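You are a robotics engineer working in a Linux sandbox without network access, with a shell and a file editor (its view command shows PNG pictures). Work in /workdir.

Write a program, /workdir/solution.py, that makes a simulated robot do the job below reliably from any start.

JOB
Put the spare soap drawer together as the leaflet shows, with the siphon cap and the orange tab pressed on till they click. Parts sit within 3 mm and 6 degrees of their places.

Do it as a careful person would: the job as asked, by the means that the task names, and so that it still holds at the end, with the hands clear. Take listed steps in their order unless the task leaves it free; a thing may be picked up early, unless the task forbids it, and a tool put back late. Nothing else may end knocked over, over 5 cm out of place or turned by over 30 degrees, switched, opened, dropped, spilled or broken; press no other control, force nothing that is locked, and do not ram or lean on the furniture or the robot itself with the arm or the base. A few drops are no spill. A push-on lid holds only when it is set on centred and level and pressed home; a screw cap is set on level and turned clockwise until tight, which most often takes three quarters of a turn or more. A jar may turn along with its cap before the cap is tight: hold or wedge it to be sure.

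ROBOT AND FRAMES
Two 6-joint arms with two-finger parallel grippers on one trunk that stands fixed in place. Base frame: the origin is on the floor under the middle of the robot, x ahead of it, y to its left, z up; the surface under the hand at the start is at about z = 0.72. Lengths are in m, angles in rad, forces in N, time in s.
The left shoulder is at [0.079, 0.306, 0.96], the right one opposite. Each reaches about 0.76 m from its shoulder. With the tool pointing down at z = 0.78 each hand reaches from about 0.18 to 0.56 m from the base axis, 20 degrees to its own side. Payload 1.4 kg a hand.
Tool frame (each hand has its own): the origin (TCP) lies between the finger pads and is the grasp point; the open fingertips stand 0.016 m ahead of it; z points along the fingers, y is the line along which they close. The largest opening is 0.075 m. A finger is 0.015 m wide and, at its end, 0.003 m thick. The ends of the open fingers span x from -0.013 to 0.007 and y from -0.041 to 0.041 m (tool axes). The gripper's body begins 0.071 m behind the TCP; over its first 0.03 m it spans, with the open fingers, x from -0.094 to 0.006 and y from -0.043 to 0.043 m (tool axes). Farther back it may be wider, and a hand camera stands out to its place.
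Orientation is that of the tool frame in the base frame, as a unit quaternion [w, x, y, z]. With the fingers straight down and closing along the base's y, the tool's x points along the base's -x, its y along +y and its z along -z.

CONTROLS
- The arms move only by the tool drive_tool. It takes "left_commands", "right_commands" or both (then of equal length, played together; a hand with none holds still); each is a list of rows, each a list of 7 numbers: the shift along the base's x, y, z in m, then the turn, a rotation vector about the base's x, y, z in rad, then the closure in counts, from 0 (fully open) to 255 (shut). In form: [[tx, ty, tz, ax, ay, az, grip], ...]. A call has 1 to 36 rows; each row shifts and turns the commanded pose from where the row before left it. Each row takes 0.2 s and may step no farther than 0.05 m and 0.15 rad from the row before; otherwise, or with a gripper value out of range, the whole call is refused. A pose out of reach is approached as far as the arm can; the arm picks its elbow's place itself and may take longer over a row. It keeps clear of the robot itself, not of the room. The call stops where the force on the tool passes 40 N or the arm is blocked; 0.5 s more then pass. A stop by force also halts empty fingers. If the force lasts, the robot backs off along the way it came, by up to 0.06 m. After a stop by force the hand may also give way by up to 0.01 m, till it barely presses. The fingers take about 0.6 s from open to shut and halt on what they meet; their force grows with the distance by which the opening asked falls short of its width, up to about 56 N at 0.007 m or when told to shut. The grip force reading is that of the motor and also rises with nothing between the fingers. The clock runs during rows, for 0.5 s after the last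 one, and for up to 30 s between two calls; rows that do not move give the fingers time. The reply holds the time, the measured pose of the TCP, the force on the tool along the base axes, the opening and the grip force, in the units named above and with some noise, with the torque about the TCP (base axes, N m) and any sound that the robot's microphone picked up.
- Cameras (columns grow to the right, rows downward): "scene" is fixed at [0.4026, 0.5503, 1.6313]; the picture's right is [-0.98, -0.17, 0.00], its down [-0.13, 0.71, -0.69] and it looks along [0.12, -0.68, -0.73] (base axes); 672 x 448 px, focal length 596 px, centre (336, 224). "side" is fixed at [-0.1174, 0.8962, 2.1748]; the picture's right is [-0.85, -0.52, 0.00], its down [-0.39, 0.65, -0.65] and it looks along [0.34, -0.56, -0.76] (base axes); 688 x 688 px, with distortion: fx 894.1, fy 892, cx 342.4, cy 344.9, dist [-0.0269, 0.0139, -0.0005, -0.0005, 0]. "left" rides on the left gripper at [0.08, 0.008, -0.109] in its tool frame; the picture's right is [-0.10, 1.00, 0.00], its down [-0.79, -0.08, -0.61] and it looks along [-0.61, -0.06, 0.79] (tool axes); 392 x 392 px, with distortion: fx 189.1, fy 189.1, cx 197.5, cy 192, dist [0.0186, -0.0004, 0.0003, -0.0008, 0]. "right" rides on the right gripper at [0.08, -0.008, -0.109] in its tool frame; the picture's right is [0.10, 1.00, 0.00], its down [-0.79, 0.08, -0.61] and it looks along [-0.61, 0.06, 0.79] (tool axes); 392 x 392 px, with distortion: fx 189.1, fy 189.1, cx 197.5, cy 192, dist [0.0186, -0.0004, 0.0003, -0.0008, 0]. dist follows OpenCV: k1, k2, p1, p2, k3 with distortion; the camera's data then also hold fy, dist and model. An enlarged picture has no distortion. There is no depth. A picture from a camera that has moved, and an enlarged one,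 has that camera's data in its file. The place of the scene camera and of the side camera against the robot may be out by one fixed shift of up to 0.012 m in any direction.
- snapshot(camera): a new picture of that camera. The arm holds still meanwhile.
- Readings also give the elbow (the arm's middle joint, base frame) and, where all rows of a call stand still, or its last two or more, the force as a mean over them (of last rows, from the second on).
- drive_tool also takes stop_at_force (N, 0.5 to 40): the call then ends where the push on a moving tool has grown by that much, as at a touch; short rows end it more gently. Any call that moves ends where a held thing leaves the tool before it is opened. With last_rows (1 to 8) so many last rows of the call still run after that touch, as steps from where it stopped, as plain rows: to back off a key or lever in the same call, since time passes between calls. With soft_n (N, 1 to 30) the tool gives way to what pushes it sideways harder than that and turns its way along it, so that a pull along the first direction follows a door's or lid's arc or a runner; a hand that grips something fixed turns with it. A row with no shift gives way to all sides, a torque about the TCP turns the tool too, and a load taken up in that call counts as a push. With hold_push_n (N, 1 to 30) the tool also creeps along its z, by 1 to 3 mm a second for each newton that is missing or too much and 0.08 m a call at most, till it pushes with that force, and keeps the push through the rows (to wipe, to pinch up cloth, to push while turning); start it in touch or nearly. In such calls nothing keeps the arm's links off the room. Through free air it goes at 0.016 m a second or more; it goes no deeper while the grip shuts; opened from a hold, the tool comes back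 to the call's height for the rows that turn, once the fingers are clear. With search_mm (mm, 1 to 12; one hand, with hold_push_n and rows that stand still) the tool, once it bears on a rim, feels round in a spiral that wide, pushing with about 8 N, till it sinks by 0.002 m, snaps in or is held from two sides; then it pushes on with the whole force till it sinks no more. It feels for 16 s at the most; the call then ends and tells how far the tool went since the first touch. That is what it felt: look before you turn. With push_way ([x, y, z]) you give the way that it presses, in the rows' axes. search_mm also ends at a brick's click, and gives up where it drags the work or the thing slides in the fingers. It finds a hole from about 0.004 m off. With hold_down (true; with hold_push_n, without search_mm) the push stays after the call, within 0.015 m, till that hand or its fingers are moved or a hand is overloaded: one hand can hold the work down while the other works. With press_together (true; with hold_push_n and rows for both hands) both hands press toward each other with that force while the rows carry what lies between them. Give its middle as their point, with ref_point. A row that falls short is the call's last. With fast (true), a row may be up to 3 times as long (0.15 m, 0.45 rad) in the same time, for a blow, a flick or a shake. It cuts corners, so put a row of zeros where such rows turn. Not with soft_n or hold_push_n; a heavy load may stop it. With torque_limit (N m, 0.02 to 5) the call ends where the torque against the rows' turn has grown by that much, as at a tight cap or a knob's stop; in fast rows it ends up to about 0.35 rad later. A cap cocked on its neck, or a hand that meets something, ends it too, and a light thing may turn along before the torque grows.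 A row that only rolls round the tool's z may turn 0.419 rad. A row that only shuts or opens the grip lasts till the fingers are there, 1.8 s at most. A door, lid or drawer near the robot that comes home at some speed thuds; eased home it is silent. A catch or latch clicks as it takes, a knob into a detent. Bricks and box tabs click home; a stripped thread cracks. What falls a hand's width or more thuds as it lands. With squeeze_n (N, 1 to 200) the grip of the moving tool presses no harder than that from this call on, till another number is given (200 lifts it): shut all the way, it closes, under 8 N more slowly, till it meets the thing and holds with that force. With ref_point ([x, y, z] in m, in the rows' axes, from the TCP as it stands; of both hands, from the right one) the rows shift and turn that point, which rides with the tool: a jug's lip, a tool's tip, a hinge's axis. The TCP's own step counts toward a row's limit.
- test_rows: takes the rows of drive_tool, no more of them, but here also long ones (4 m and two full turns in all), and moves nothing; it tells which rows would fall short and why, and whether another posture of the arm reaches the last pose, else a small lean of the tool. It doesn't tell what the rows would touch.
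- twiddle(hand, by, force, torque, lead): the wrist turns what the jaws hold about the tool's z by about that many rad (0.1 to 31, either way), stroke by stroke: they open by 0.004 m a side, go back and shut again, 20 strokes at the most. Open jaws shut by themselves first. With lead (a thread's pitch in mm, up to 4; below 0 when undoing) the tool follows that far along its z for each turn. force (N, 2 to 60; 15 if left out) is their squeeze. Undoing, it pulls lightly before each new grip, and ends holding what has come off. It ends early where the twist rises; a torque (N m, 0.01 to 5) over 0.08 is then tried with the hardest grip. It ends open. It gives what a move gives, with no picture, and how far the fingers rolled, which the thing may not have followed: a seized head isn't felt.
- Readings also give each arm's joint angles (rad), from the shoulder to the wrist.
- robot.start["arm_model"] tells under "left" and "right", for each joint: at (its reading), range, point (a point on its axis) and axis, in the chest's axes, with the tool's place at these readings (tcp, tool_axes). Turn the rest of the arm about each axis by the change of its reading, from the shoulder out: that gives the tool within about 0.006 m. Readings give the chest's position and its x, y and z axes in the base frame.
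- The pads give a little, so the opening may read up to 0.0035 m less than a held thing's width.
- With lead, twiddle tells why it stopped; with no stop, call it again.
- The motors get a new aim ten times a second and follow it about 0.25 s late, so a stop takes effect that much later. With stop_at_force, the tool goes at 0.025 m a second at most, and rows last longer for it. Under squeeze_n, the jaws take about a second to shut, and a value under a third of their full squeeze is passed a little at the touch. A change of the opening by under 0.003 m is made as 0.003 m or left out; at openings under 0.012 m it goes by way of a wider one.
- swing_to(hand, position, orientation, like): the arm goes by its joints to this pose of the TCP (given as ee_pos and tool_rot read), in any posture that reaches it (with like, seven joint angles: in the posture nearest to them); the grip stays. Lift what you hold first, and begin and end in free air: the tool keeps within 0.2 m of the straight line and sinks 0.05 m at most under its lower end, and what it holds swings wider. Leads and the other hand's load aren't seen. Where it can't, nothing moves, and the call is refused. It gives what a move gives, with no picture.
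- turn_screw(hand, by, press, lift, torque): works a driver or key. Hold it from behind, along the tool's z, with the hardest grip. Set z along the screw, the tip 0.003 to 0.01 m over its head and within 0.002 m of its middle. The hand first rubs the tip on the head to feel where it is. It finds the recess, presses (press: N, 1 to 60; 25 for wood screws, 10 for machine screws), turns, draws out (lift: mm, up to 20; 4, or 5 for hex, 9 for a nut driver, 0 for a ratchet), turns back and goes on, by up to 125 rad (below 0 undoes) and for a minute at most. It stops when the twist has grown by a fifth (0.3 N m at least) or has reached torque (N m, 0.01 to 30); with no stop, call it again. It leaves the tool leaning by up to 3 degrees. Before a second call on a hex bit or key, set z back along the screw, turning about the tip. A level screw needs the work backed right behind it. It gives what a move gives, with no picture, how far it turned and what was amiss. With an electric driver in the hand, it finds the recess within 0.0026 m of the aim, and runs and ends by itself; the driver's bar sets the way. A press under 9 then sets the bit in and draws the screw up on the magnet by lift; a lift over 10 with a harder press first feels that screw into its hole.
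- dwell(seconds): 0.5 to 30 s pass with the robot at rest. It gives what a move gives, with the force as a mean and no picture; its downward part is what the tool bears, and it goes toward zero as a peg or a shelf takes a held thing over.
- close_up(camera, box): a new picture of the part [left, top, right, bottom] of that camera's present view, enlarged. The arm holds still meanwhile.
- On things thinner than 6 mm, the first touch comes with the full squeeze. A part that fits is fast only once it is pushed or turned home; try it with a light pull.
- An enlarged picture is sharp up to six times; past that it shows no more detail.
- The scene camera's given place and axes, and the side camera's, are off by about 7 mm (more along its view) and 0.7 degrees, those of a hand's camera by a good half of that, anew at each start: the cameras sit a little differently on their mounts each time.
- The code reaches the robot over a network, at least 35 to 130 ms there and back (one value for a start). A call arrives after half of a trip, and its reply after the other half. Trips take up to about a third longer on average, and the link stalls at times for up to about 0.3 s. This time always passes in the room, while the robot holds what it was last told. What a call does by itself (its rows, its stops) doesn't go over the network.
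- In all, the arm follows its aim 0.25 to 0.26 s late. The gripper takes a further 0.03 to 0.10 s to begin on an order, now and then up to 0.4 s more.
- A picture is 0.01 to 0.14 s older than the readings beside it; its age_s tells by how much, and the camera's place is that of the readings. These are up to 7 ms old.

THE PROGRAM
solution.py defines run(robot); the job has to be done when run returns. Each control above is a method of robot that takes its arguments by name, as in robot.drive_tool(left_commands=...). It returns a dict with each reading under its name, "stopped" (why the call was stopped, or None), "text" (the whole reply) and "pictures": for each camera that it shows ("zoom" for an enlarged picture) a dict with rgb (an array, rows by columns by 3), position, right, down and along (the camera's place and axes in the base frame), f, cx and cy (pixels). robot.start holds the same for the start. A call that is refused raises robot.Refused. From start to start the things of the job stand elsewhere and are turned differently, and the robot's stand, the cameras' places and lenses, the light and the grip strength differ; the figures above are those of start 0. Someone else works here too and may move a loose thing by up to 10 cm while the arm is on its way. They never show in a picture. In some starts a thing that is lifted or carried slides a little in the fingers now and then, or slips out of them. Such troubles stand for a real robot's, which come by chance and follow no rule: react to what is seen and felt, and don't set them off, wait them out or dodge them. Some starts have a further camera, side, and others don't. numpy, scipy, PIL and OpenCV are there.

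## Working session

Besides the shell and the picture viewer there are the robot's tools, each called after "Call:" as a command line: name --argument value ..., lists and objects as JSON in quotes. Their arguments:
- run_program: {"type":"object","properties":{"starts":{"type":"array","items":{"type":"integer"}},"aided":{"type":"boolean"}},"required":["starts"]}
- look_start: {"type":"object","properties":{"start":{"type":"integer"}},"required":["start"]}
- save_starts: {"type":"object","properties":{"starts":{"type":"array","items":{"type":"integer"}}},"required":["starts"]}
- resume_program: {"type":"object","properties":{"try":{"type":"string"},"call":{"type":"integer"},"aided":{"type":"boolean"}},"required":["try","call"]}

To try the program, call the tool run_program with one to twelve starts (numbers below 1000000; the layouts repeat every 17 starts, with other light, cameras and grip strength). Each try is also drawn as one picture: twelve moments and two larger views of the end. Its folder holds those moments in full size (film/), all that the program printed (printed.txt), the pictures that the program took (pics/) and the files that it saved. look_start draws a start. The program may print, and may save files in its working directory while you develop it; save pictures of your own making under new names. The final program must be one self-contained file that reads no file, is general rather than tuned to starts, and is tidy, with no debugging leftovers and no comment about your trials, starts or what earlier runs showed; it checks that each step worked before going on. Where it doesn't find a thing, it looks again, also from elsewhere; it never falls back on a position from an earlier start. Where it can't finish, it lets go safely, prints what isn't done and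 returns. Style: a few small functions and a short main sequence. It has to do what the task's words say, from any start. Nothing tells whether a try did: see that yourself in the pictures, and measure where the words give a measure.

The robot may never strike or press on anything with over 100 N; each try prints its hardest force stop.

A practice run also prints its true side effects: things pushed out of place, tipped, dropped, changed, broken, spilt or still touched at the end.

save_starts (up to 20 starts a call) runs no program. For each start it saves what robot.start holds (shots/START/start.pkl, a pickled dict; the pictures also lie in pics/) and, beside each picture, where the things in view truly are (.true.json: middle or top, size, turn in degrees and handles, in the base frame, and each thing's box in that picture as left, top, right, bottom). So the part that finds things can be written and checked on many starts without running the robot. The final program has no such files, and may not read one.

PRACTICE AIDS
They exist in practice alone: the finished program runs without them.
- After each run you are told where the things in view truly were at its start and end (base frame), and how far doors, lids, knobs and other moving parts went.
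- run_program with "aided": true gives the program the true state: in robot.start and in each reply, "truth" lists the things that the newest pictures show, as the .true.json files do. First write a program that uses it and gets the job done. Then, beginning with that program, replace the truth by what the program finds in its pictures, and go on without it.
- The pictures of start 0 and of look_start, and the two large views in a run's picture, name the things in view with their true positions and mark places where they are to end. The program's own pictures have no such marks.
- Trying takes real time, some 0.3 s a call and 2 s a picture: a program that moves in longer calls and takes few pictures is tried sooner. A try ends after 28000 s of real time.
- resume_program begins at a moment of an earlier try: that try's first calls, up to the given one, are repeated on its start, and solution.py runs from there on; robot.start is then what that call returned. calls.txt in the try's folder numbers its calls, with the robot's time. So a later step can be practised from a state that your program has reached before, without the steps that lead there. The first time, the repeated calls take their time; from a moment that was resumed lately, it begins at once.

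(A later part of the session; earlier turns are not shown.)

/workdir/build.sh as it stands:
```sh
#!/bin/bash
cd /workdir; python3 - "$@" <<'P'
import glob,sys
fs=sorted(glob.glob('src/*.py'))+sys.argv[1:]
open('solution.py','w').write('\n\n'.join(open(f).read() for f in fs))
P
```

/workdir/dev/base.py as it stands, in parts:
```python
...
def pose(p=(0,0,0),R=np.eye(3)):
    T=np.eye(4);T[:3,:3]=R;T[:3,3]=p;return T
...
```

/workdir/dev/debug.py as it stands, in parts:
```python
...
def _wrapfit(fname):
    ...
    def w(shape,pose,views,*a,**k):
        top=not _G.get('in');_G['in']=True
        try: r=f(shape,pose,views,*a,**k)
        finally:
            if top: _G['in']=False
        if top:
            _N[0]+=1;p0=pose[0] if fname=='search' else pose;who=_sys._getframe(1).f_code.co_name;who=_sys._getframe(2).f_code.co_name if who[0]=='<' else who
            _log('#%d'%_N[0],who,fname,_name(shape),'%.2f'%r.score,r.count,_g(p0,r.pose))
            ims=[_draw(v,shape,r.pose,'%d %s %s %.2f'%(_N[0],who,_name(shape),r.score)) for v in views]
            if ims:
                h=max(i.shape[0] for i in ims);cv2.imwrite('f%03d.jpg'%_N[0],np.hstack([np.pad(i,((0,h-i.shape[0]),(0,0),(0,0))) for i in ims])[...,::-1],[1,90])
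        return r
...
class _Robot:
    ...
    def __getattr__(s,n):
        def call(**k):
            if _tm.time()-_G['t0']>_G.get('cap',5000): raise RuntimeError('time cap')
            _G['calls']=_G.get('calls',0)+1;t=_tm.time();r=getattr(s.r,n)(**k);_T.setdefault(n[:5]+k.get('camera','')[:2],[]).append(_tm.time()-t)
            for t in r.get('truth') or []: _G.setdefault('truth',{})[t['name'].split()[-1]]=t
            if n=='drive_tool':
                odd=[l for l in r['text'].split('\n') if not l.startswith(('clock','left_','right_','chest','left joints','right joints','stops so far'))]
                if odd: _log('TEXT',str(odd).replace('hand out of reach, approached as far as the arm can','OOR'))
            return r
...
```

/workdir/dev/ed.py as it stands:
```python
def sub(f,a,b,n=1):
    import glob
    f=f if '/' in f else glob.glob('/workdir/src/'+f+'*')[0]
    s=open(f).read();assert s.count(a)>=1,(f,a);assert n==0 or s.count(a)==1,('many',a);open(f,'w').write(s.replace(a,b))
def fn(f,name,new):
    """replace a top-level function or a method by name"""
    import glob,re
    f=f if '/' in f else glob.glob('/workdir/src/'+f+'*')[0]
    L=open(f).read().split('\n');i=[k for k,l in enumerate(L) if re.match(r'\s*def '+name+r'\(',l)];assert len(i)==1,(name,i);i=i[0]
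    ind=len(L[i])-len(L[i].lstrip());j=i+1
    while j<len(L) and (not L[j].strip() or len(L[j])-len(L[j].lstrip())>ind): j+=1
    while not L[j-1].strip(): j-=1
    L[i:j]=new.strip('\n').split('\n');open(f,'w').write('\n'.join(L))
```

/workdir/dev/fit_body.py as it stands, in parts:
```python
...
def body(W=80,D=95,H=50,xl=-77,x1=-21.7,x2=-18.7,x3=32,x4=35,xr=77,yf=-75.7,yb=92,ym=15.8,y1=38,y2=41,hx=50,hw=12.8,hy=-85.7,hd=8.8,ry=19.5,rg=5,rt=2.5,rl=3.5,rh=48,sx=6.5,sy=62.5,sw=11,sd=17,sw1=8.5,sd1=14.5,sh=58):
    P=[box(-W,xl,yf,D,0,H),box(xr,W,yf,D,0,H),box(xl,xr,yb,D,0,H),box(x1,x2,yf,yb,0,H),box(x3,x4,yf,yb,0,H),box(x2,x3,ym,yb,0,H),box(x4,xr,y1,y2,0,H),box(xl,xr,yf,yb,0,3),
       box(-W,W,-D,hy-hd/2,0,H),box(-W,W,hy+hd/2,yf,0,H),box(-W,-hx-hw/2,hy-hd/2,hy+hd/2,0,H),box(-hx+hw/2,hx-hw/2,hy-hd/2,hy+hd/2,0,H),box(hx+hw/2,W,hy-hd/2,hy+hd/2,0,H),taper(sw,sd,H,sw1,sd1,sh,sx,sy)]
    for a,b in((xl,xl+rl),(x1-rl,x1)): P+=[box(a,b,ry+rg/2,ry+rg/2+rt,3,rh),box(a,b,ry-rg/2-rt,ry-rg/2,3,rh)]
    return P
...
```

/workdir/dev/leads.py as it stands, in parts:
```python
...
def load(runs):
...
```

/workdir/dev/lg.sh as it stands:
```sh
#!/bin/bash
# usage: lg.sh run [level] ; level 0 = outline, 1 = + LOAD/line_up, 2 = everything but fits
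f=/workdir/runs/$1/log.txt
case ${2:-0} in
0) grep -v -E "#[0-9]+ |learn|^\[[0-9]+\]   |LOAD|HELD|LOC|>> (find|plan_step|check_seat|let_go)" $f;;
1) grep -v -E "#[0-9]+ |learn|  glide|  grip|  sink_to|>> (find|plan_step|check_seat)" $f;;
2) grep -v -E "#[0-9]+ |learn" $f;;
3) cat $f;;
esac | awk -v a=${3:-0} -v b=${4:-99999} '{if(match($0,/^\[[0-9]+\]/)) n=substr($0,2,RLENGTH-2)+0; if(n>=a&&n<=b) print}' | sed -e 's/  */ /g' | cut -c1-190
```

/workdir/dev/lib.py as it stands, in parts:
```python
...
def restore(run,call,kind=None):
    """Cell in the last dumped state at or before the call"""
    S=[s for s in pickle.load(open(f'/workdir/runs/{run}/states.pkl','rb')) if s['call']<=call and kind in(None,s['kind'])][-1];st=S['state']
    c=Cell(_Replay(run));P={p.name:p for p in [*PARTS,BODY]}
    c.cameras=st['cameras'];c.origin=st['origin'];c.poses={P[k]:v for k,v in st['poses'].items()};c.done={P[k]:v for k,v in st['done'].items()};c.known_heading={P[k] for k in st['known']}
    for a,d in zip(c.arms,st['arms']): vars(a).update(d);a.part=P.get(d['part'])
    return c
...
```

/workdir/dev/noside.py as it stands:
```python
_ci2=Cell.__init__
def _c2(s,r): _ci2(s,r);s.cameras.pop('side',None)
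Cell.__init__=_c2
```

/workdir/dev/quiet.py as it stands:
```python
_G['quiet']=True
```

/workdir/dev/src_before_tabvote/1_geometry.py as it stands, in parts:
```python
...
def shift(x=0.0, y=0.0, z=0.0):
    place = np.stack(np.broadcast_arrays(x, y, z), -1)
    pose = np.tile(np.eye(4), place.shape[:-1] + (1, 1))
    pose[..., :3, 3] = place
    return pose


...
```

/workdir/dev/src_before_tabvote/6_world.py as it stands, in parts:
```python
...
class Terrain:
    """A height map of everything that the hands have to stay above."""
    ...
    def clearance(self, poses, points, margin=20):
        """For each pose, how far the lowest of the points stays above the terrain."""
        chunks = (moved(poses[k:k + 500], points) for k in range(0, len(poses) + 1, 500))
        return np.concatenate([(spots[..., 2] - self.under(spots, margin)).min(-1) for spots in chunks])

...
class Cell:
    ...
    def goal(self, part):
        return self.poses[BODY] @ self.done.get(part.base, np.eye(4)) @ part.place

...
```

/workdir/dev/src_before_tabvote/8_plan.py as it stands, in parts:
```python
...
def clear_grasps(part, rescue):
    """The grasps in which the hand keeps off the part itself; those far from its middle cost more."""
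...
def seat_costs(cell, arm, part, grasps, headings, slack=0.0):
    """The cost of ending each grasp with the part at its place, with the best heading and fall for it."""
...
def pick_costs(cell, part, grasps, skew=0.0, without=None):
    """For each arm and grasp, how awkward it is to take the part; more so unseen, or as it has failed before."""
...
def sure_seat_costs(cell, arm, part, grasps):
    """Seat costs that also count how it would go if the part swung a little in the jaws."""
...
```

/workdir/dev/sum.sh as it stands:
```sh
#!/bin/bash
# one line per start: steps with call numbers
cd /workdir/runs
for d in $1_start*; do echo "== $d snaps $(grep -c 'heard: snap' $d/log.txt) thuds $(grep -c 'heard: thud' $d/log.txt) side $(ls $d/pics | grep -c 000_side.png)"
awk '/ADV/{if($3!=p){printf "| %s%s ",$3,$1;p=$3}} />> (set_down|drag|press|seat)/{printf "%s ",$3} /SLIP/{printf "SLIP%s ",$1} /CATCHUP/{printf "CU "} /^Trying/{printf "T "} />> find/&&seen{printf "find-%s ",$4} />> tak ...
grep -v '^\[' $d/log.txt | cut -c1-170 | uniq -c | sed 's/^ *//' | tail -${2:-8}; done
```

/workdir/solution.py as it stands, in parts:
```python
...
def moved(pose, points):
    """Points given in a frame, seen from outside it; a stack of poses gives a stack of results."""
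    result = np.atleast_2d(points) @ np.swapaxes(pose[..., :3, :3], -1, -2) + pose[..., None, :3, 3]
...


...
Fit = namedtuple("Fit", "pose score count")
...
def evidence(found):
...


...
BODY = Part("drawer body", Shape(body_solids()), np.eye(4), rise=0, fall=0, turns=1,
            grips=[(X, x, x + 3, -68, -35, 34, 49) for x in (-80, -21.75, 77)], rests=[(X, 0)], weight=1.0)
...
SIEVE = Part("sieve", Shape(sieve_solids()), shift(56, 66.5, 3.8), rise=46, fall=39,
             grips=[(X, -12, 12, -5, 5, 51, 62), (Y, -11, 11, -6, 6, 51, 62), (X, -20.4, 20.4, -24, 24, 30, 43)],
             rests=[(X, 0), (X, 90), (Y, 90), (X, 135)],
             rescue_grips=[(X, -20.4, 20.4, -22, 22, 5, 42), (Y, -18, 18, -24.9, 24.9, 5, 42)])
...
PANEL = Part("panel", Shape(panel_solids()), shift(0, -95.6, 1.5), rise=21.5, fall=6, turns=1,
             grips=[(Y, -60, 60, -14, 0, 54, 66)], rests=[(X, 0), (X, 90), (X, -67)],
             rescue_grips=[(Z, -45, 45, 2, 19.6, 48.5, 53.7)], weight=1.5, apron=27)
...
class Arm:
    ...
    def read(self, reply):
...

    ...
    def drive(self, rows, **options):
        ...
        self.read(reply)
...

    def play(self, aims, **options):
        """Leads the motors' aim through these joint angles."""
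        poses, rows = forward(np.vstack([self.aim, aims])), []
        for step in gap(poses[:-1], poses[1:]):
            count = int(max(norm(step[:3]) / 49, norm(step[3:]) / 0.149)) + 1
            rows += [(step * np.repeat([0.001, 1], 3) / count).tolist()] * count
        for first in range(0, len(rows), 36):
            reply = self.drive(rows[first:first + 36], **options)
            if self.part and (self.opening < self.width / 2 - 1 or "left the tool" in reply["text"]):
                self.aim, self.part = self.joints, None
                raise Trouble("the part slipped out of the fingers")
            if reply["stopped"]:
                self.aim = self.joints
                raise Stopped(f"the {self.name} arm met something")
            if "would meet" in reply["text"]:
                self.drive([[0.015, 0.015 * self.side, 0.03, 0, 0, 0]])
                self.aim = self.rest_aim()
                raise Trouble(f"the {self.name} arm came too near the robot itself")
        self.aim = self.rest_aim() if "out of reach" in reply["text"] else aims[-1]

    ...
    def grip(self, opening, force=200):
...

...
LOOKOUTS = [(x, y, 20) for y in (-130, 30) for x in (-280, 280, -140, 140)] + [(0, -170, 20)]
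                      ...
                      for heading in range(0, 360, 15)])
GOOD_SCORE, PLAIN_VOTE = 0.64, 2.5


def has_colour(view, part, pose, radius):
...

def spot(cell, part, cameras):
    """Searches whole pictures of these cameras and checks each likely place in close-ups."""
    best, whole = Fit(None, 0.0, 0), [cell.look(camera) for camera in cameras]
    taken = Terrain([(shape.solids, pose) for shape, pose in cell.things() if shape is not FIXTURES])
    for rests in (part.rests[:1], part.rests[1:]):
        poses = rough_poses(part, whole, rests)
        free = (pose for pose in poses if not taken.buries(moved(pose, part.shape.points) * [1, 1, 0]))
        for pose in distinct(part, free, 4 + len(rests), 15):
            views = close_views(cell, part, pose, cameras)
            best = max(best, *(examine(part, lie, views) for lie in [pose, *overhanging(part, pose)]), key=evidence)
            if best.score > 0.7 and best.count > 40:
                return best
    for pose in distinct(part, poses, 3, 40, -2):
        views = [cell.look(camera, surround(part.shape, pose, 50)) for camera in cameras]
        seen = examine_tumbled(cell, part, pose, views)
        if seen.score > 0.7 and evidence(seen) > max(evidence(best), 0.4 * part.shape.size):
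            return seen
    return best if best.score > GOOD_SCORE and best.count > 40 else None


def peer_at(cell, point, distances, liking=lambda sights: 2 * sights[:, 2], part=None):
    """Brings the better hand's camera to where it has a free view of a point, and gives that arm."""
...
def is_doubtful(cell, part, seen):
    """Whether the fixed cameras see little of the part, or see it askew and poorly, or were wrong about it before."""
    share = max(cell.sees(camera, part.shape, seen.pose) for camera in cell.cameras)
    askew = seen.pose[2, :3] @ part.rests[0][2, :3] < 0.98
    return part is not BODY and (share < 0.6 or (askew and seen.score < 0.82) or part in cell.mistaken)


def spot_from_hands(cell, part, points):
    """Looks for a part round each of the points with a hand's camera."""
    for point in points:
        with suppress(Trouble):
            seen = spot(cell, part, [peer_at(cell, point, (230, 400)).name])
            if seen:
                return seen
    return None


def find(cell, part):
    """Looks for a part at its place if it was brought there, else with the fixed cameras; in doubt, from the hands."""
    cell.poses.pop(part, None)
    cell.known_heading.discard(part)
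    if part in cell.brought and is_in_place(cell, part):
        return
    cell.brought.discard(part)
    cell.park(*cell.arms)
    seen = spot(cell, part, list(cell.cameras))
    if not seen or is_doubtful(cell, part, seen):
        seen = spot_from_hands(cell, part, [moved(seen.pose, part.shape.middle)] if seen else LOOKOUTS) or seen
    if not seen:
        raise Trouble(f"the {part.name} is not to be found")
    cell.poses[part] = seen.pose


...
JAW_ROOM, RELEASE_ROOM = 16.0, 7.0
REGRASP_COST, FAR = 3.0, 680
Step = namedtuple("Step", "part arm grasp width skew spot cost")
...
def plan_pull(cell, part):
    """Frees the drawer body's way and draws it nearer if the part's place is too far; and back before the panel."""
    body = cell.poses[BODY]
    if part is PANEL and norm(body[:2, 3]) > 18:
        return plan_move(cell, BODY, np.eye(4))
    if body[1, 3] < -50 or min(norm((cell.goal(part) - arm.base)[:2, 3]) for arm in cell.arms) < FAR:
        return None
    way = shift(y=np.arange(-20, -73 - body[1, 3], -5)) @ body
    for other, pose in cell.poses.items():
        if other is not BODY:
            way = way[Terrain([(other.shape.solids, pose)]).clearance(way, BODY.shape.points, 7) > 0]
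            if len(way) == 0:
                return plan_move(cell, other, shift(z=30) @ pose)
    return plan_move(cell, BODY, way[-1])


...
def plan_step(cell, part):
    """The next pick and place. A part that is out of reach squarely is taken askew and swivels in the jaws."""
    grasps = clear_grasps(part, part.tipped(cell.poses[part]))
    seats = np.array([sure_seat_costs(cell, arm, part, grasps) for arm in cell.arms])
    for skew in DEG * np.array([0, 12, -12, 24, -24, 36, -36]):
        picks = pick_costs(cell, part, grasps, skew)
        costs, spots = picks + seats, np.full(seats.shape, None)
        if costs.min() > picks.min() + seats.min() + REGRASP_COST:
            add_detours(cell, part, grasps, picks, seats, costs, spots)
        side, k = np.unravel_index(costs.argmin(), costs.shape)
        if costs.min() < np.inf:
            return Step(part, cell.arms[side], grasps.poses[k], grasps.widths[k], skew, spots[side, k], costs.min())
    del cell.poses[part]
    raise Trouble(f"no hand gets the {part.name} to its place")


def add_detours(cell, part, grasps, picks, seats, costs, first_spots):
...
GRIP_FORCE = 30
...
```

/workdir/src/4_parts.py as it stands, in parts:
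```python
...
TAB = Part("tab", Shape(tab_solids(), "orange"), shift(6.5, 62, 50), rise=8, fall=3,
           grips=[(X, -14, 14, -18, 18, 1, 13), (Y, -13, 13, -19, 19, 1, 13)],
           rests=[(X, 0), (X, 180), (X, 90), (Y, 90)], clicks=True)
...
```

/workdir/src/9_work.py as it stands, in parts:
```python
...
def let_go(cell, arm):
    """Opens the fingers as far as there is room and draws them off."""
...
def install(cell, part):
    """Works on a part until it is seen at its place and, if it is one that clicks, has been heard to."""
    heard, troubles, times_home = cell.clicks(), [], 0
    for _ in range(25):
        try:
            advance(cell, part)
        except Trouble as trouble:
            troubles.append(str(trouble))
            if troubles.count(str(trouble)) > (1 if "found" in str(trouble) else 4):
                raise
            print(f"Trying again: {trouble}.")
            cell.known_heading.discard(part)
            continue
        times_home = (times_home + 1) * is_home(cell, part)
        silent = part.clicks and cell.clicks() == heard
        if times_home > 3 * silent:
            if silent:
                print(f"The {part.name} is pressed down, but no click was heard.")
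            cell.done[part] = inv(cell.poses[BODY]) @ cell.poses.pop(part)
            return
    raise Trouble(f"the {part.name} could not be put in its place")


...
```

```bash
cd /workdir && cp -r src dev/src_043 && python3 - <<'P'
exec(open('dev/ed.py').read())
sub('7','''def spot(cell, part, cameras):''','''def is_sure(part, seen):
    """Whether so much of the part is matched that it cannot be a chance likeness."""
    return seen.score > 0.7 and evidence(seen) > 0.6 * (part.shape.size - 30)


def spot(cell, part, cameras):''')
sub('7','best, whole = Fit(None, 0.0, 0), [','best, whole = NOTHING, [')
sub('7','GOOD_SCORE, PLAIN_VOTE = 0.64, 2.5\n','GOOD_SCORE, PLAIN_VOTE = 0.64, 2.5\nNOTHING = Fit(None, 0.0, 0)\n')
sub('7','            if best.score > 0.7 and best.count > 40:','            if is_sure(part, best):')
sub('7','best.count > 40 else None','best.count > 40 else NOTHING')
fn('7','spot_from_hands','''
def spot_from_hands(cell, part, best):
    """Looks with a hand's camera where the part seemed to be, then all over the board until it is sure of it."""
    for point in LOOKOUTS if best is NOTHING else [moved(best.pose, part.shape.middle), *LOOKOUTS]:
        with suppress(Trouble):
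            seen = spot(cell, part, [peer_at(cell, point, (230, 400)).name])
            if is_sure(part, seen) or (seen.score > best.score and not is_sure(part, best)):
                best = seen
        if is_sure(part, best):
            break
    return best
''')
sub('7','''    if not seen or is_doubtful(cell, part, seen):
        seen = spot_from_hands(cell, part, [moved(seen.pose, part.shape.middle)] if seen else LOOKOUTS) or seen
    if not seen:''','''    if seen is NOTHING or is_doubtful(cell, part, seen):
        seen = spot_from_hands(cell, part, seen)
    if seen is NOTHING:''')
sub('7','''    askew = seen.pose[2, :3] @ part.rests[0][2, :3] < 0.98
    return part is not BODY and (share < 0.6 or (askew and seen.score < 0.82) or part in cell.mistaken)''','''    askew = seen.pose[2, :3] @ part.rests[0][2, :3] < 0.98
    poorly = share < 0.6 or not is_sure(part, seen) or (askew and seen.score < 0.82)
    return part is not BODY and (poorly or part in cell.mistaken)''')
sub('7','"""Whether the fixed cameras see little of the part, or see it askew and poorly, or were wrong about it before."""','"""Whether the fixed cameras see the part poorly or were wrong about it before."""')
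sub('5','''            if self.part and (self.opening < self.width / 2 - 1 or "left the tool" in reply["text"]):
''','''            if "left the tool" in reply["text"]:
                self.drive([[0] * 6] * 6)
            if self.part and self.opening < self.width / 2 - 1:
''')
sub('5','''        """Leads the motors' aim through these joint angles."""''','''        """Leads the motors' aim through these joint angles; a part is lost if the fingers shut past it."""''')
sub('9','''    del cell.poses[part]
    arm.grip(0, GRIP_FORCE)
''','''    del cell.poses[part]
    with suppress(Stopped):
        arm.grip(0, GRIP_FORCE)
''')
P
./build.sh; awk 'length>120' solution.py; python3 -c "import solution"; grep -l "left the tool" runs/0[34]*/log.txt | wc -l; for f in runs/04*/log.txt; do grep -A1 "left the tool" $f | grep -v "left the tool" | grep -v '^--' | sed "s|^|$(echo $f | cut -c6-17) |" | cut -c1-70; done; ls dev; cat dev/resume*.py 2>/dev/null | head -20
```

```text
18
041_start409 [464] SLIP grid [ 372.13 -166.59   40.68]
041_start409 [529] SLIP tab [ 279.36 -187.01   31.39]
042_start405 [154] SLIP sieve [-100.94 -203.32   24.85]
042_start405 [874] SLIP tab [22.03 50.49 93.99]
044_start429 [510] SLIP panel [-171.85  -22.28   32.73]
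044_start432 Trying again: the right arm met something.
044_start433 [496] SLIP panel [ 98.38 -84.69  82.26]
044_start441 [297] SLIP tab [ 121.75 -224.67   36.1 ]
044_start443 [143] SLIP gate [-297.49 -155.4    37.81]
044_start443 [442] SLIP cup [ 265.56 -127.7    22.96]
044_start443 [736] SLIP panel [-103.73 -194.54   33.6 ]
arm1.py
arm2.py
arm3.pkl
arm3.py
arm4.py
arm5.py
arm9.pkl
base.py
bodybench.py
cad.py
calib0.py
capcheck.py
capcue.py
capdata.py
capset.py
clean_043.py
debug.py
ed.py
exp1.py
exp10.py
exp11.py
exp2.py
exp3.py
exp4.py
exp5.py
exp6.py
exp7.py
exp8.py
exp9.py
exp_bear.py
exp_self.py
expo.py
fallback_037.py
fit_body.py
fit_finger.py
fit_parts.py
headset.py
heldbench.py
kin.py
leads.py
lg.sh
lib.py
locbench.py
locbench2.py
locbench3.py
mon.sh
names.py
noside.py
only.py
pa.sh
parkeval.py
planall.py
plantest.py
quiet.py
roughall.py
selfdata.py
shapes0.py
show.py
show2.py
sightbench.py
sightstat.py
src_018
src_043
src_before_tabvote
src_ctx4_begin
src_ctx5_begin
src_ctx6_begin
src_ctx7_begin
src_ctx8_begin
src_ctx9_begin
sum.sh
t1.py
trunkfit.py
ut.py
zl.py
```

```bash
cd /workdir && python3 - <<'P'
exec(open('dev/ed.py').read())
sub('9','''    finally:
        let_go(cell, arm)
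''','''    finally:
        if arm.part:
            let_go(cell, arm)
''')
sub('9','''    except Trouble as trouble:
        print(f"Stopped''','''    except (Trouble, robot.Refused) as trouble:
        print(f"Stopped''')
P
sed -i "s/_G.get('cap',5000)/_G.get('cap',7000)/" dev/debug.py
./build.sh dev/debug.py dev/quiet.py dev/noside.py && python3 -c "import solution"
```

```text
(no output)
```

Call:
run_program --starts '[432,442,443,445,409,433,441,411]' --aided true

```text
start 432: the program ran to its end; ended at 1439 s after 593 calls; force stops 0; side effects: none; picture: runs/045_start432/film.png
truly, at the start (base frame, m): liquid gate middle [0.413, 0.263, 0.759], turned 9.0 degrees; powder sieve middle [0.452, 0.143, 0.76], turned 84.0 degrees; softener cup middle [0.522, -0.299, 0.757], turned -148.0 degrees; softener grid middle [0.438, -0.06, 0.74], turned -142.0 degrees; drawer front panel middle [0.584, 0.273, 0.763], turned -106.0 degrees; siphon cap middle [0.466, 0.034, 0.737], turned -160.0 degrees; release tab middle [0.593, -0.191, 0.736], turned 52.0 degrees
truly, at the end (base frame, m): liquid gate middle [0.619, 0.122, 0.764], turned 99.0 degrees; powder sieve middle [0.681, 0.024, 0.765], turned -82.0 degrees; softener cup middle [0.578, 0.059, 0.762], turned -81.0 degrees; softener grid middle [0.578, 0.059, 0.796], turned -81.0 degrees; drawer front panel middle [0.515, 0.056, 0.767], turned -81.0 degrees; siphon cap middle [0.594, 0.061, 0.763], turned 77.0 degrees; release tab middle [0.669, 0.073, 0.786], turned 99.0 degrees

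start 442: the program ran to its end; ended at 1749 s after 607 calls; force stops 0; side effects: none; picture: runs/045_start442/film.png
truly, at the start (base frame, m): liquid gate middle [0.496, 0.041, 0.759], turned -13.0 degrees; powder sieve middle [0.622, 0.008, 0.76], turned -51.0 degrees; softener cup middle [0.536, -0.501, 0.757], turned -158.0 degrees; softener grid middle [0.398, -0.499, 0.74], turned 130.0 degrees; drawer front panel middle [0.671, 0.129, 0.763], turned 162.0 degrees; siphon cap middle [0.548, -0.398, 0.737], turned 24.0 degrees; release tab middle [0.505, -0.331, 0.736], turned -41.0 degrees; soap drawer board middle [0.555, -0.198, 0.732], turned -103.0 degrees; soap drawer body middle [0.614, -0.211, 0.758], turned -103.0 degrees
truly, at the end (base frame, m): liquid gate middle [0.643, -0.167, 0.763], turned -103.0 degrees; powder sieve middle [0.665, -0.281, 0.764], turned -103.0 degrees; softener cup middle [0.583, -0.211, 0.761], turned -103.0 degrees; softener grid middle [0.582, -0.211, 0.795], turned 77.0 degrees; drawer front panel middle [0.523, -0.191, 0.765], turned -103.0 degrees; siphon cap middle [0.598, -0.215, 0.762], turned -80.0 degrees; release tab middle [0.672, -0.232, 0.786], turned -103.0 degrees; soap drawer board middle [0.555, -0.198, 0.732], turned -103.0 degrees

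start 443: the program ran to its end; ended at 1946 s after 821 calls; force stops 0; side effects: none; picture: runs/045_start443/film.png
truly, at the start (base frame, m): liquid gate middle [0.495, 0.229, 0.759], turned 5.0 degrees; powder sieve middle [0.592, 0.152, 0.76], turned -20.0 degrees; softener cup middle [0.523, -0.101, 0.757], turned -70.0 degrees; softener grid middle [0.544, -0.372, 0.74], turned -125.0 degrees; drawer front panel middle [0.479, 0.118, 0.763], turned -69.0 degrees; siphon cap middle [0.446, -0.013, 0.733], turned 133.0 degrees; release tab middle [0.508, -0.282, 0.736], turned -140.0 degrees; soap drawer board middle [0.625, 0.02, 0.732], turned -85.0 degrees; soap drawer body middle [0.685, 0.026, 0.758], turned -85.0 degrees; door middle [-0.107, -0.692, 0.999], turned to 0.0 degrees (shut 0.0, open 100.0)
truly, at the end (base frame, m): liquid gate middle [0.693, 0.078, 0.764], turned 94.0 degrees; powder sieve middle [0.747, -0.024, 0.765], turned -86.0 degrees; softener cup middle [0.648, 0.019, 0.762], turned -86.0 degrees; softener grid middle [0.649, 0.02, 0.796], turned -86.0 degrees; drawer front panel middle [0.584, 0.021, 0.767], turned -86.0 degrees; siphon cap middle [0.664, 0.021, 0.763], turned 158.0 degrees; release tab middle [0.739, 0.025, 0.786], turned -86.0 degrees
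truly, parts that move: door turns from 0 (shut) to 100 (open) degrees: 0 at the start, 0 to 0 on the way, 0 at the end

start 445: the program ran to its end; ended at 1442 s after 541 calls; force stops 0; side effects: none; picture: runs/045_start445/film.png
truly, at the start (base frame, m): liquid gate middle [0.339, 0.218, 0.759], turned 3.0 degrees; powder sieve middle [0.275, 0.325, 0.76], turned -174.0 degrees; softener cup middle [0.429, -0.156, 0.757], turned 32.0 degrees; softener grid middle [0.323, -0.337, 0.736], turned 96.0 degrees; drawer front panel middle [0.471, 0.258, 0.763], turned 78.0 degrees; siphon cap middle [0.44, -0.368, 0.737], turned 20.0 degrees; release tab middle [0.33, -0.089, 0.736], turned 159.0 degrees; soap drawer board middle [0.46, 0.004, 0.732], turned -87.0 degrees; soap drawer body middle [0.52, 0.007, 0.758], turned -87.0 degrees
truly, at the end (base frame, m): liquid gate middle [0.537, 0.058, 0.763], turned -87.0 degrees; powder sieve middle [0.588, -0.045, 0.764], turned -87.0 degrees; softener cup middle [0.49, -0.001, 0.761], turned -87.0 degrees; softener grid middle [0.49, -0.001, 0.795], turned 93.0 degrees; drawer front panel middle [0.427, 0.003, 0.765], turned -87.0 degrees; siphon cap middle [0.506, 0.0, 0.762], turned -155.0 degrees; release tab middle [0.582, 0.004, 0.786], turned 93.0 degrees

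start 409: the program ran to its end; ended at 1623 s after 656 calls; force stops 0; side effects: none; picture: runs/045_start409/film.png
truly, at the start (base frame, m): liquid gate middle [0.495, 0.229, 0.759], turned 5.0 degrees; powder sieve middle [0.592, 0.152, 0.76], turned -20.0 degrees; softener cup middle [0.523, -0.101, 0.757], turned -70.0 degrees; softener grid middle [0.544, -0.372, 0.74], turned -125.0 degrees; drawer front panel middle [0.479, 0.118, 0.763], turned -69.0 degrees; siphon cap middle [0.446, -0.013, 0.733], turned 133.0 degrees; release tab middle [0.508, -0.282, 0.736], turned -140.0 degrees; soap drawer board middle [0.625, 0.02, 0.732], turned -85.0 degrees
truly, at the end (base frame, m): liquid gate middle [0.693, 0.078, 0.764], turned 94.0 degrees; powder sieve middle [0.747, -0.024, 0.765], turned -86.0 degrees; softener cup middle [0.648, 0.018, 0.762], turned -86.0 degrees; softener grid middle [0.649, 0.018, 0.796], turned -86.0 degrees; drawer front panel middle [0.584, 0.02, 0.767], turned -86.0 degrees; siphon cap middle [0.664, 0.019, 0.763], turned -165.0 degrees; release tab middle [0.739, 0.025, 0.786], turned -86.0 degrees

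start 433: the program ran to its end; ended at 1295 s after 529 calls; force stops 0; side effects: none; picture: runs/045_start433/film.png
truly, at the start (base frame, m): liquid gate middle [0.46, 0.171, 0.759], turned -5.0 degrees; powder sieve middle [0.635, 0.273, 0.76], turned -141.0 degrees; softener cup middle [0.452, -0.299, 0.757], turned 118.0 degrees; softener grid middle [0.553, -0.339, 0.74], turned -14.0 degrees; drawer front panel middle [0.647, 0.144, 0.763], turned 177.0 degrees; siphon cap middle [0.372, -0.458, 0.737], turned -104.0 degrees; release tab middle [0.426, -0.071, 0.736], turned -20.0 degrees; soap drawer board middle [0.552, -0.057, 0.732], turned -95.0 degrees; soap drawer body middle [0.612, -0.062, 0.758], turned -95.0 degrees
truly, at the end (base frame, m): liquid gate middle [0.635, -0.014, 0.763], turned -95.0 degrees; powder sieve middle [0.673, -0.122, 0.764], turned -95.0 degrees; softener cup middle [0.581, -0.066, 0.761], turned -94.0 degrees; softener grid middle [0.58, -0.065, 0.795], turned -94.0 degrees; drawer front panel middle [0.518, -0.054, 0.765], turned -94.0 degrees; siphon cap middle [0.597, -0.067, 0.762], turned -157.0 degrees; release tab middle [0.672, -0.073, 0.786], turned -95.0 degrees

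start 441: the program ran to its end; ended at 1315 s after 550 calls; force stops 0; side effects: none; picture: runs/045_start441/film.png
truly, at the start (base frame, m): liquid gate middle [0.383, 0.269, 0.759], turned -4.0 degrees; powder sieve middle [0.41, 0.351, 0.76], turned -56.0 degrees; softener cup middle [0.502, -0.182, 0.757], turned -17.0 degrees; softener grid middle [0.389, -0.347, 0.737], turned 155.0 degrees; drawer front panel middle [0.435, 0.207, 0.763], turned 173.0 degrees; siphon cap middle [0.393, -0.076, 0.737], turned 5.0 degrees; release tab middle [0.292, -0.062, 0.734], turned 90.0 degrees; soap drawer board middle [0.477, 0.042, 0.732], turned -94.0 degrees; soap drawer body middle [0.537, 0.038, 0.758], turned -94.0 degrees
truly, at the end (base frame, m): liquid gate middle [0.56, 0.085, 0.763], turned 86.0 degrees; powder sieve middle [0.599, -0.023, 0.764], turned -94.0 degrees; softener cup middle [0.506, 0.033, 0.761], turned -94.0 degrees; softener grid middle [0.506, 0.033, 0.795], turned -94.0 degrees; drawer front panel middle [0.444, 0.044, 0.765], turned -94.0 degrees; siphon cap middle [0.522, 0.032, 0.762], turned -131.0 degrees; release tab middle [0.598, 0.027, 0.786], turned 86.0 degrees; soap drawer board middle [0.477, 0.042, 0.732], turned -94.0 degrees

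start 411: the program ran to its end; ended at 1310 s after 546 calls; force stops 0; side effects: none; picture: runs/045_start411/film.png
truly, at the start (base frame, m): liquid gate middle [0.34, 0.218, 0.759], turned 3.0 degrees; powder sieve middle [0.275, 0.325, 0.76], turned -174.0 degrees; softener cup middle [0.429, -0.156, 0.757], turned 32.0 degrees; softener grid middle [0.323, -0.338, 0.736], turned 96.0 degrees; drawer front panel middle [0.471, 0.258, 0.763], turned 78.0 degrees; siphon cap middle [0.44, -0.368, 0.737], turned 20.0 degrees; release tab middle [0.33, -0.089, 0.736], turned 159.0 degrees; soap drawer board middle [0.46, 0.004, 0.732], turned -87.0 degrees; soap drawer body middle [0.52, 0.007, 0.758], turned -87.0 degrees
truly, at the end (base frame, m): liquid gate middle [0.537, 0.058, 0.763], turned -87.0 degrees; powder sieve middle [0.589, -0.045, 0.764], turned 93.0 degrees; softener cup middle [0.49, -0.001, 0.761], turned -87.0 degrees; softener grid middle [0.49, -0.001, 0.795], turned -87.0 degrees; drawer front panel middle [0.427, 0.002, 0.765], turned -87.0 degrees; siphon cap middle [0.506, -0.001, 0.762], turned 161.0 degrees; release tab middle [0.582, 0.004, 0.786], turned -87.0 degrees
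```

```bash
cd /workdir && ./build.sh && dev/sum.sh 045 12 | grep -v real | cut -c1-330; for f in runs/045*/log.txt; do grep -A1 "left the tool" $f | grep -v "left the tool" | grep -v '^--' | sed "s|^|$(echo $f | cut -c6-17) |" | cut -c1-70; done; grep -H "<< find panel" runs/045_start44[25]/log.txt | sed 's/  */ /g' | cut -c15-120
```

```text
== 045_start409 snaps 2 thuds 0 side 1
CU | gate[35] CU drag find-drawer seat | sieve[153] set_down find-cup drag find-drawer set_down seat | cup[312] seat CU | cap[359] set_down seat press | grid[445] seat CU | tab[480] seat T set_down seat press CU | panel[578] drag find-drawer seat 
1 Trying again: the right hand is not to be made out over the drawer body.
== 045_start411 snaps 2 thuds 0 side 1
CU | gate[36] seat CU | sieve[134] set_down seat | cup[209] find-cup T seat CU | cap[261] seat press CU | grid[329] seat CU | tab[373] seat press | panel[448] seat press 
1 Trying again: something was moved meanwhile.
== 045_start432 snaps 2 thuds 0 side 1
| gate[33] seat | sieve[84] drag find-drawer set_down set_down drag find-drawer CU seat | cup[243] seat CU | cap[297] seat press | grid[370] seat | tab[411] seat press | panel[477] drag find-drawer set_down seat CU 
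== 045_start433 snaps 2 thuds 0 side 1
| gate[34] seat | sieve[89] set_down seat | cup[177] set_down seat | cap[248] seat SLIP[268] T find-cap seat SLIP[288] T find-cap seat press | grid[360] seat | tab[402] seat press | panel[459] set_down seat 
2 Trying again: the part slipped out of the fingers.
== 045_start441 snaps 2 thuds 0 side 1
| gate[32] seat | sieve[139] seat | cup[183] seat | cap[224] seat press | grid[322] seat | tab[368] set_down seat press | panel[451] seat SLIP[473] T find-panel set_down seat 
1 Trying again: the part slipped out of the fingers.
== 045_start442 snaps 2 thuds 0 side 1
| gate[33] seat | sieve[195] CU seat | cup[244] seat | cap[283] set_down seat press | grid[383] seat | tab[416] seat press | panel[507] set_down seat 
== 045_start443 snaps 2 thuds 0 side 1
| gate[32] drag find-drawer seat | sieve[121] set_down drag find-drawer T set_down set_down seat | cup[279] seat | cap[318] set_down seat press | grid[407] seat | tab[445] seat T set_down seat T set_down set_down seat T set_down seat CU T set_down seat CU press | panel[741] drag find-drawer seat CU 
1 Trying again: the sieve is not to be seen in the hand.
4 Trying again: the tab has swung in the fingers.
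== 045_start445 snaps 2 thuds 0 side 1
| gate[35] seat | sieve[161] set_down seat CU | cup[229] seat CU | cap[285] seat press | grid[351] seat CU | tab[389] seat SLIP[406] T find-tab seat press | panel[485] seat 
1 Trying again: the part slipped out of the fingers.
045_start433 [268] SLIP cap [ 413.32 -184.06   43.87]
045_start433 [288] SLIP cap [350.44 -98.29  43.54]
045_start441 [473] SLIP panel [-140.53 -118.41   25.55]
045_start445 [406] SLIP tab [  82.02 -179.43   34.96]
442/log.txt:[156] << find panel [-345.42 -20.13 35.93] err [-1.31 0.81 1.93] 0.2
445/log.txt:[123] << find panel [-254.87 -38.07 33.97] err [-1.65 -2.28 -0.03] -0.1
```

```bash
cd /workdir && dev/lg.sh 045_start443 1 440 720 | grep -E "ADV|plan_step|LOAD|Trying|TEXT|find|MISFIT" | cut -c1-120 | head -48; grep "<< find drawer" runs/045_start443/log.txt runs/045_start409/log.txt runs/044_start443/log.txt | sed 's/  */ /g' | cut -c6-85
```

```text
[440] LOAD grid vs entry [-0.2 1.1 -4.9 0.1 0.1 -0.1]
[445] << check_seat grid MISFIT [-0.1 1.2 0.4 0. -0. -0. ]
[445] ADV tab t=2025
[448] << plan_step right tilt 54 w 28.0 cost 5.9 None q [ 0.35 0.73 2.07 -0.19 -0.86 -0.92]
[468] LOAD tab vs entry [-1.3 -2.9 22.9 0.5 -0.4 0.2]
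[476] LOAD tab vs entry [-3.9 -1. 6.2 0.3 0.2 0.3]
[483] LOAD tab vs entry [ 0.3 0.5 -0.6 1.3 0.2 0.4]
Trying again: the tab has swung in the fingers.
[483] ADV tab t=2180
[500] << plan_step right tilt 54 w 28.0 cost 6.6 None q [ 0.19 1.05 1.46 -0.35 -0.26 -0.14]
[522] LOAD tab vs entry [ 0.2 -5.4 15.4 0.3 -1.3 -0.5]
Trying again: the tab has swung in the fingers.
[522] ADV tab t=2321
[539] << plan_step right tilt 53 w 28.0 cost 6.7 None q [ 0.19 0.94 1.72 -0.5 0.02 0.07]
[561] ADV tab t=2474
[563] << plan_step right tilt 54 w 28.0 cost 8.1 None q [-0.09 1.21 1.02 0.46 0.88 1.16]
[584] LOAD tab vs entry [-1.4 -1.3 23.6 0.4 -0.2 -0. ]
Trying again: the tab has swung in the fingers.
[584] ADV tab t=2537
[600] << plan_step right tilt 54 w 28.0 cost 8.4 None q [-0.07 1.25 0.91 0.7 0.92 1.37]
[618] LOAD tab vs entry [ 3.1 -0.1 21.8 -0.5 -0.7 0.1]
[623] LOAD tab vs entry [0.5 4.2 9.8 1.5 0.1 0. ]
[642] LOAD tab vs entry [-2.3 1. 9.7 1.3 0.5 -0.3]
Trying again: the tab has swung in the fingers.
[642] ADV tab t=2770
[658] << plan_step right tilt 53 w 28.0 cost 6.7 None q [ 0.1 0.96 1.68 -0.47 0.17 0.18]
[676] LOAD tab vs entry [ 3.6 1.2 28.2 0.1 -0.5 0. ]
[684] LOAD tab vs entry [ 1. 2. 2.6 -1.4 -0.3 0.4]
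[695] LOAD tab vs entry [ 0.6 1.3 3.3 0.4 0.5 -0.6]
[701] LOAD tab vs entry [-0.3 0. 0.8 -0.2 0. 0.1]
[707] LOAD tab vs entry [-0.1 0.1 -6. 0.3 -0. 0.2]
[712] << check_seat tab MISFIT [ 0.4 -0.2 0.9 0.4 1. -0.4]
[712] ADV tab t=3077
045_start443/log.txt:[78] << find drawer body [ 1.76 -25.71 30.41] err [ 1.76 -2
045_start443/log.txt:[171] << find drawer body [ -2.36 -52.28 30.55] err [ -2.36
045_start443/log.txt:[766] << find drawer body [-2.45 -8.06 30.34] err [-2.45 -8
045_start409/log.txt:[86] << find drawer body [ 0.78 -24.96 30.39] err [ 0.78 -2
045_start409/log.txt:[214] << find drawer body [ -2.56 -50.16 30.49] err [ -2.56
045_start409/log.txt:[602] << find drawer body [-1.66 -7.64 30.38] err [-1.66 -7
044_start443/log.txt:[73] << find drawer body [ 1.75 -30.53 30.39] err [ 1.75 -3
044_start443/log.txt:[317] << find drawer body [ 4.14 -54.4 30.58] err [ 4.14 -5
044_start443/log.txt:[722] << find drawer body [-1.03 -5.69 30.35] err [-1.03 -5
```

```bash
cd /workdir && cat > /tmp/t3.py <<'P'
exec(open('/workdir/dev/lib.py').read())
for run,call in (('045_start443',445),('045_start443',561),('045_start409',480),('044_start443',630)):
    c=restore(run,call,'adv');g=clear_grasps(TAB,False)
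    raw=[seat_costs(c,a,TAB,g,TAB.symmetries)[0] for a in c.arms];s=[sure_seat_costs(c,a,TAB,g) for a in c.arms]
    print(run,call,'dist',[round(norm((c.goal(TAB)-a.base)[:2,3])) for a in c.arms],'raw',np.min(raw,1),'sure',np.min(s,1),'picks',pick_costs(c,TAB,g).min(1),'direct',(pick_costs(c,TAB,g)+s).min(1))
P
python3 /tmp/t3.py; grep -c "has swung" runs/04[1245]*/log.txt | grep -v ":0" | tr '\n' ' '; dev/lg.sh 045_start409 1 495 512 | grep -E "LOC|Trying|LOAD" | cut -c1-110
```

```text
045_start443 445 dist [703, 704] raw [4.82 1.58] sure [7.22 2.78] picks [3.22 1.32] direct [ inf 5.86]
045_start443 561 dist [703, 705] raw [4.83 2.35] sure [7.23 3.55] picks [ inf 1.81] direct [ inf 7.56]
045_start409 480 dist [705, 705] raw [5.12 2.1 ] sure [7.52 3.3 ] picks [3.15 1.33] direct [ inf 6.42]
044_start443 630 dist [705, 701] raw [7.94 1.  ] sure [10.34  2.2 ] picks [3.28 1.32] direct [ inf 5.98]
runs/044_start443/log.txt:1 runs/045_start443/log.txt:4 [499] LOC f471 0.30/0.48/0.48 0.48 818 [ 3.3 3.1 -0.9 -0. 0.1 0. ]
Trying again: the right hand is not to be made out over the drawer body.
```

```bash
cd /workdir && cat > /tmp/t4.py <<'P'
exec(open('/workdir/dev/lib.py').read())
for d in sorted(glob.glob('/workdir/runs/04[1245]_start*')):
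    run=d.split('/')[-1];S=[s for s in pickle.load(open(d+'/states.pkl','rb')) if s['kind']=='adv' and s['part']=='tab']
    if not S: continue
    c=restore(run,S[-1]['call'],'adv');body=c.poses[BODY];dist=min(norm((c.goal(TAB)-a.base)[:2,3]) for a in c.arms)
    if dist>668:
        way=shift(y=np.arange(-2,-75-body[1,3],-2))@body
        print(run,int(run[9:])%17,'y %.0f dist %.0f'%(body[1,3],dist),[p.name for p,T in c.poses.items() if p not in(BODY,TAB) and (Terrain([(p.shape.solids,T)]).clearance(way,BODY.shape.points,7)<=0).any()])
P
python3 /tmp/t4.py
```

```text
041_start404 13 y -1 dist 669 []
041_start409 1 y -55 dist 702 ['panel']
044_start443 1 y -55 dist 701 ['panel']
045_start409 1 y -51 dist 706 ['panel']
045_start443 1 y -55 dist 703 ['panel']
```

```bash
cd /workdir && python3 - <<'P'
exec(open('dev/ed.py').read())
sub('8','''    if body[1, 3] < -50 or min(''','''    rest = LONGEST_PULL + body[1, 3]
    if rest < 12 or min(''')
sub('8','way = shift(y=np.arange(-20, -73 - body[1, 3], -5)) @ body','way = shift(y=-np.arange(min(20, rest), rest + 1, 5)) @ body')
sub('8','REGRASP_COST, FAR = 3.0, 680','REGRASP_COST, FAR, LONGEST_PULL = 3.0, 680, 72')
P
./build.sh; awk 'length>120' solution.py; cp solution.py dev/clean_046.py
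python3 - <<'P'
exec(open('/workdir/dev/lib.py').read())
c=restore('045_start443',171,'adv');s=plan_pull(c,SIEVE);print(s.part.name,s.arm.name,s.cost)
del c.poses[PANEL];s=plan_pull(c,SIEVE);print(s.part.name,s.spot[:3,3])
P
```

```text
panel left 2.3263676491710905
drawer body [ -2.4 -72.    1.2]
```

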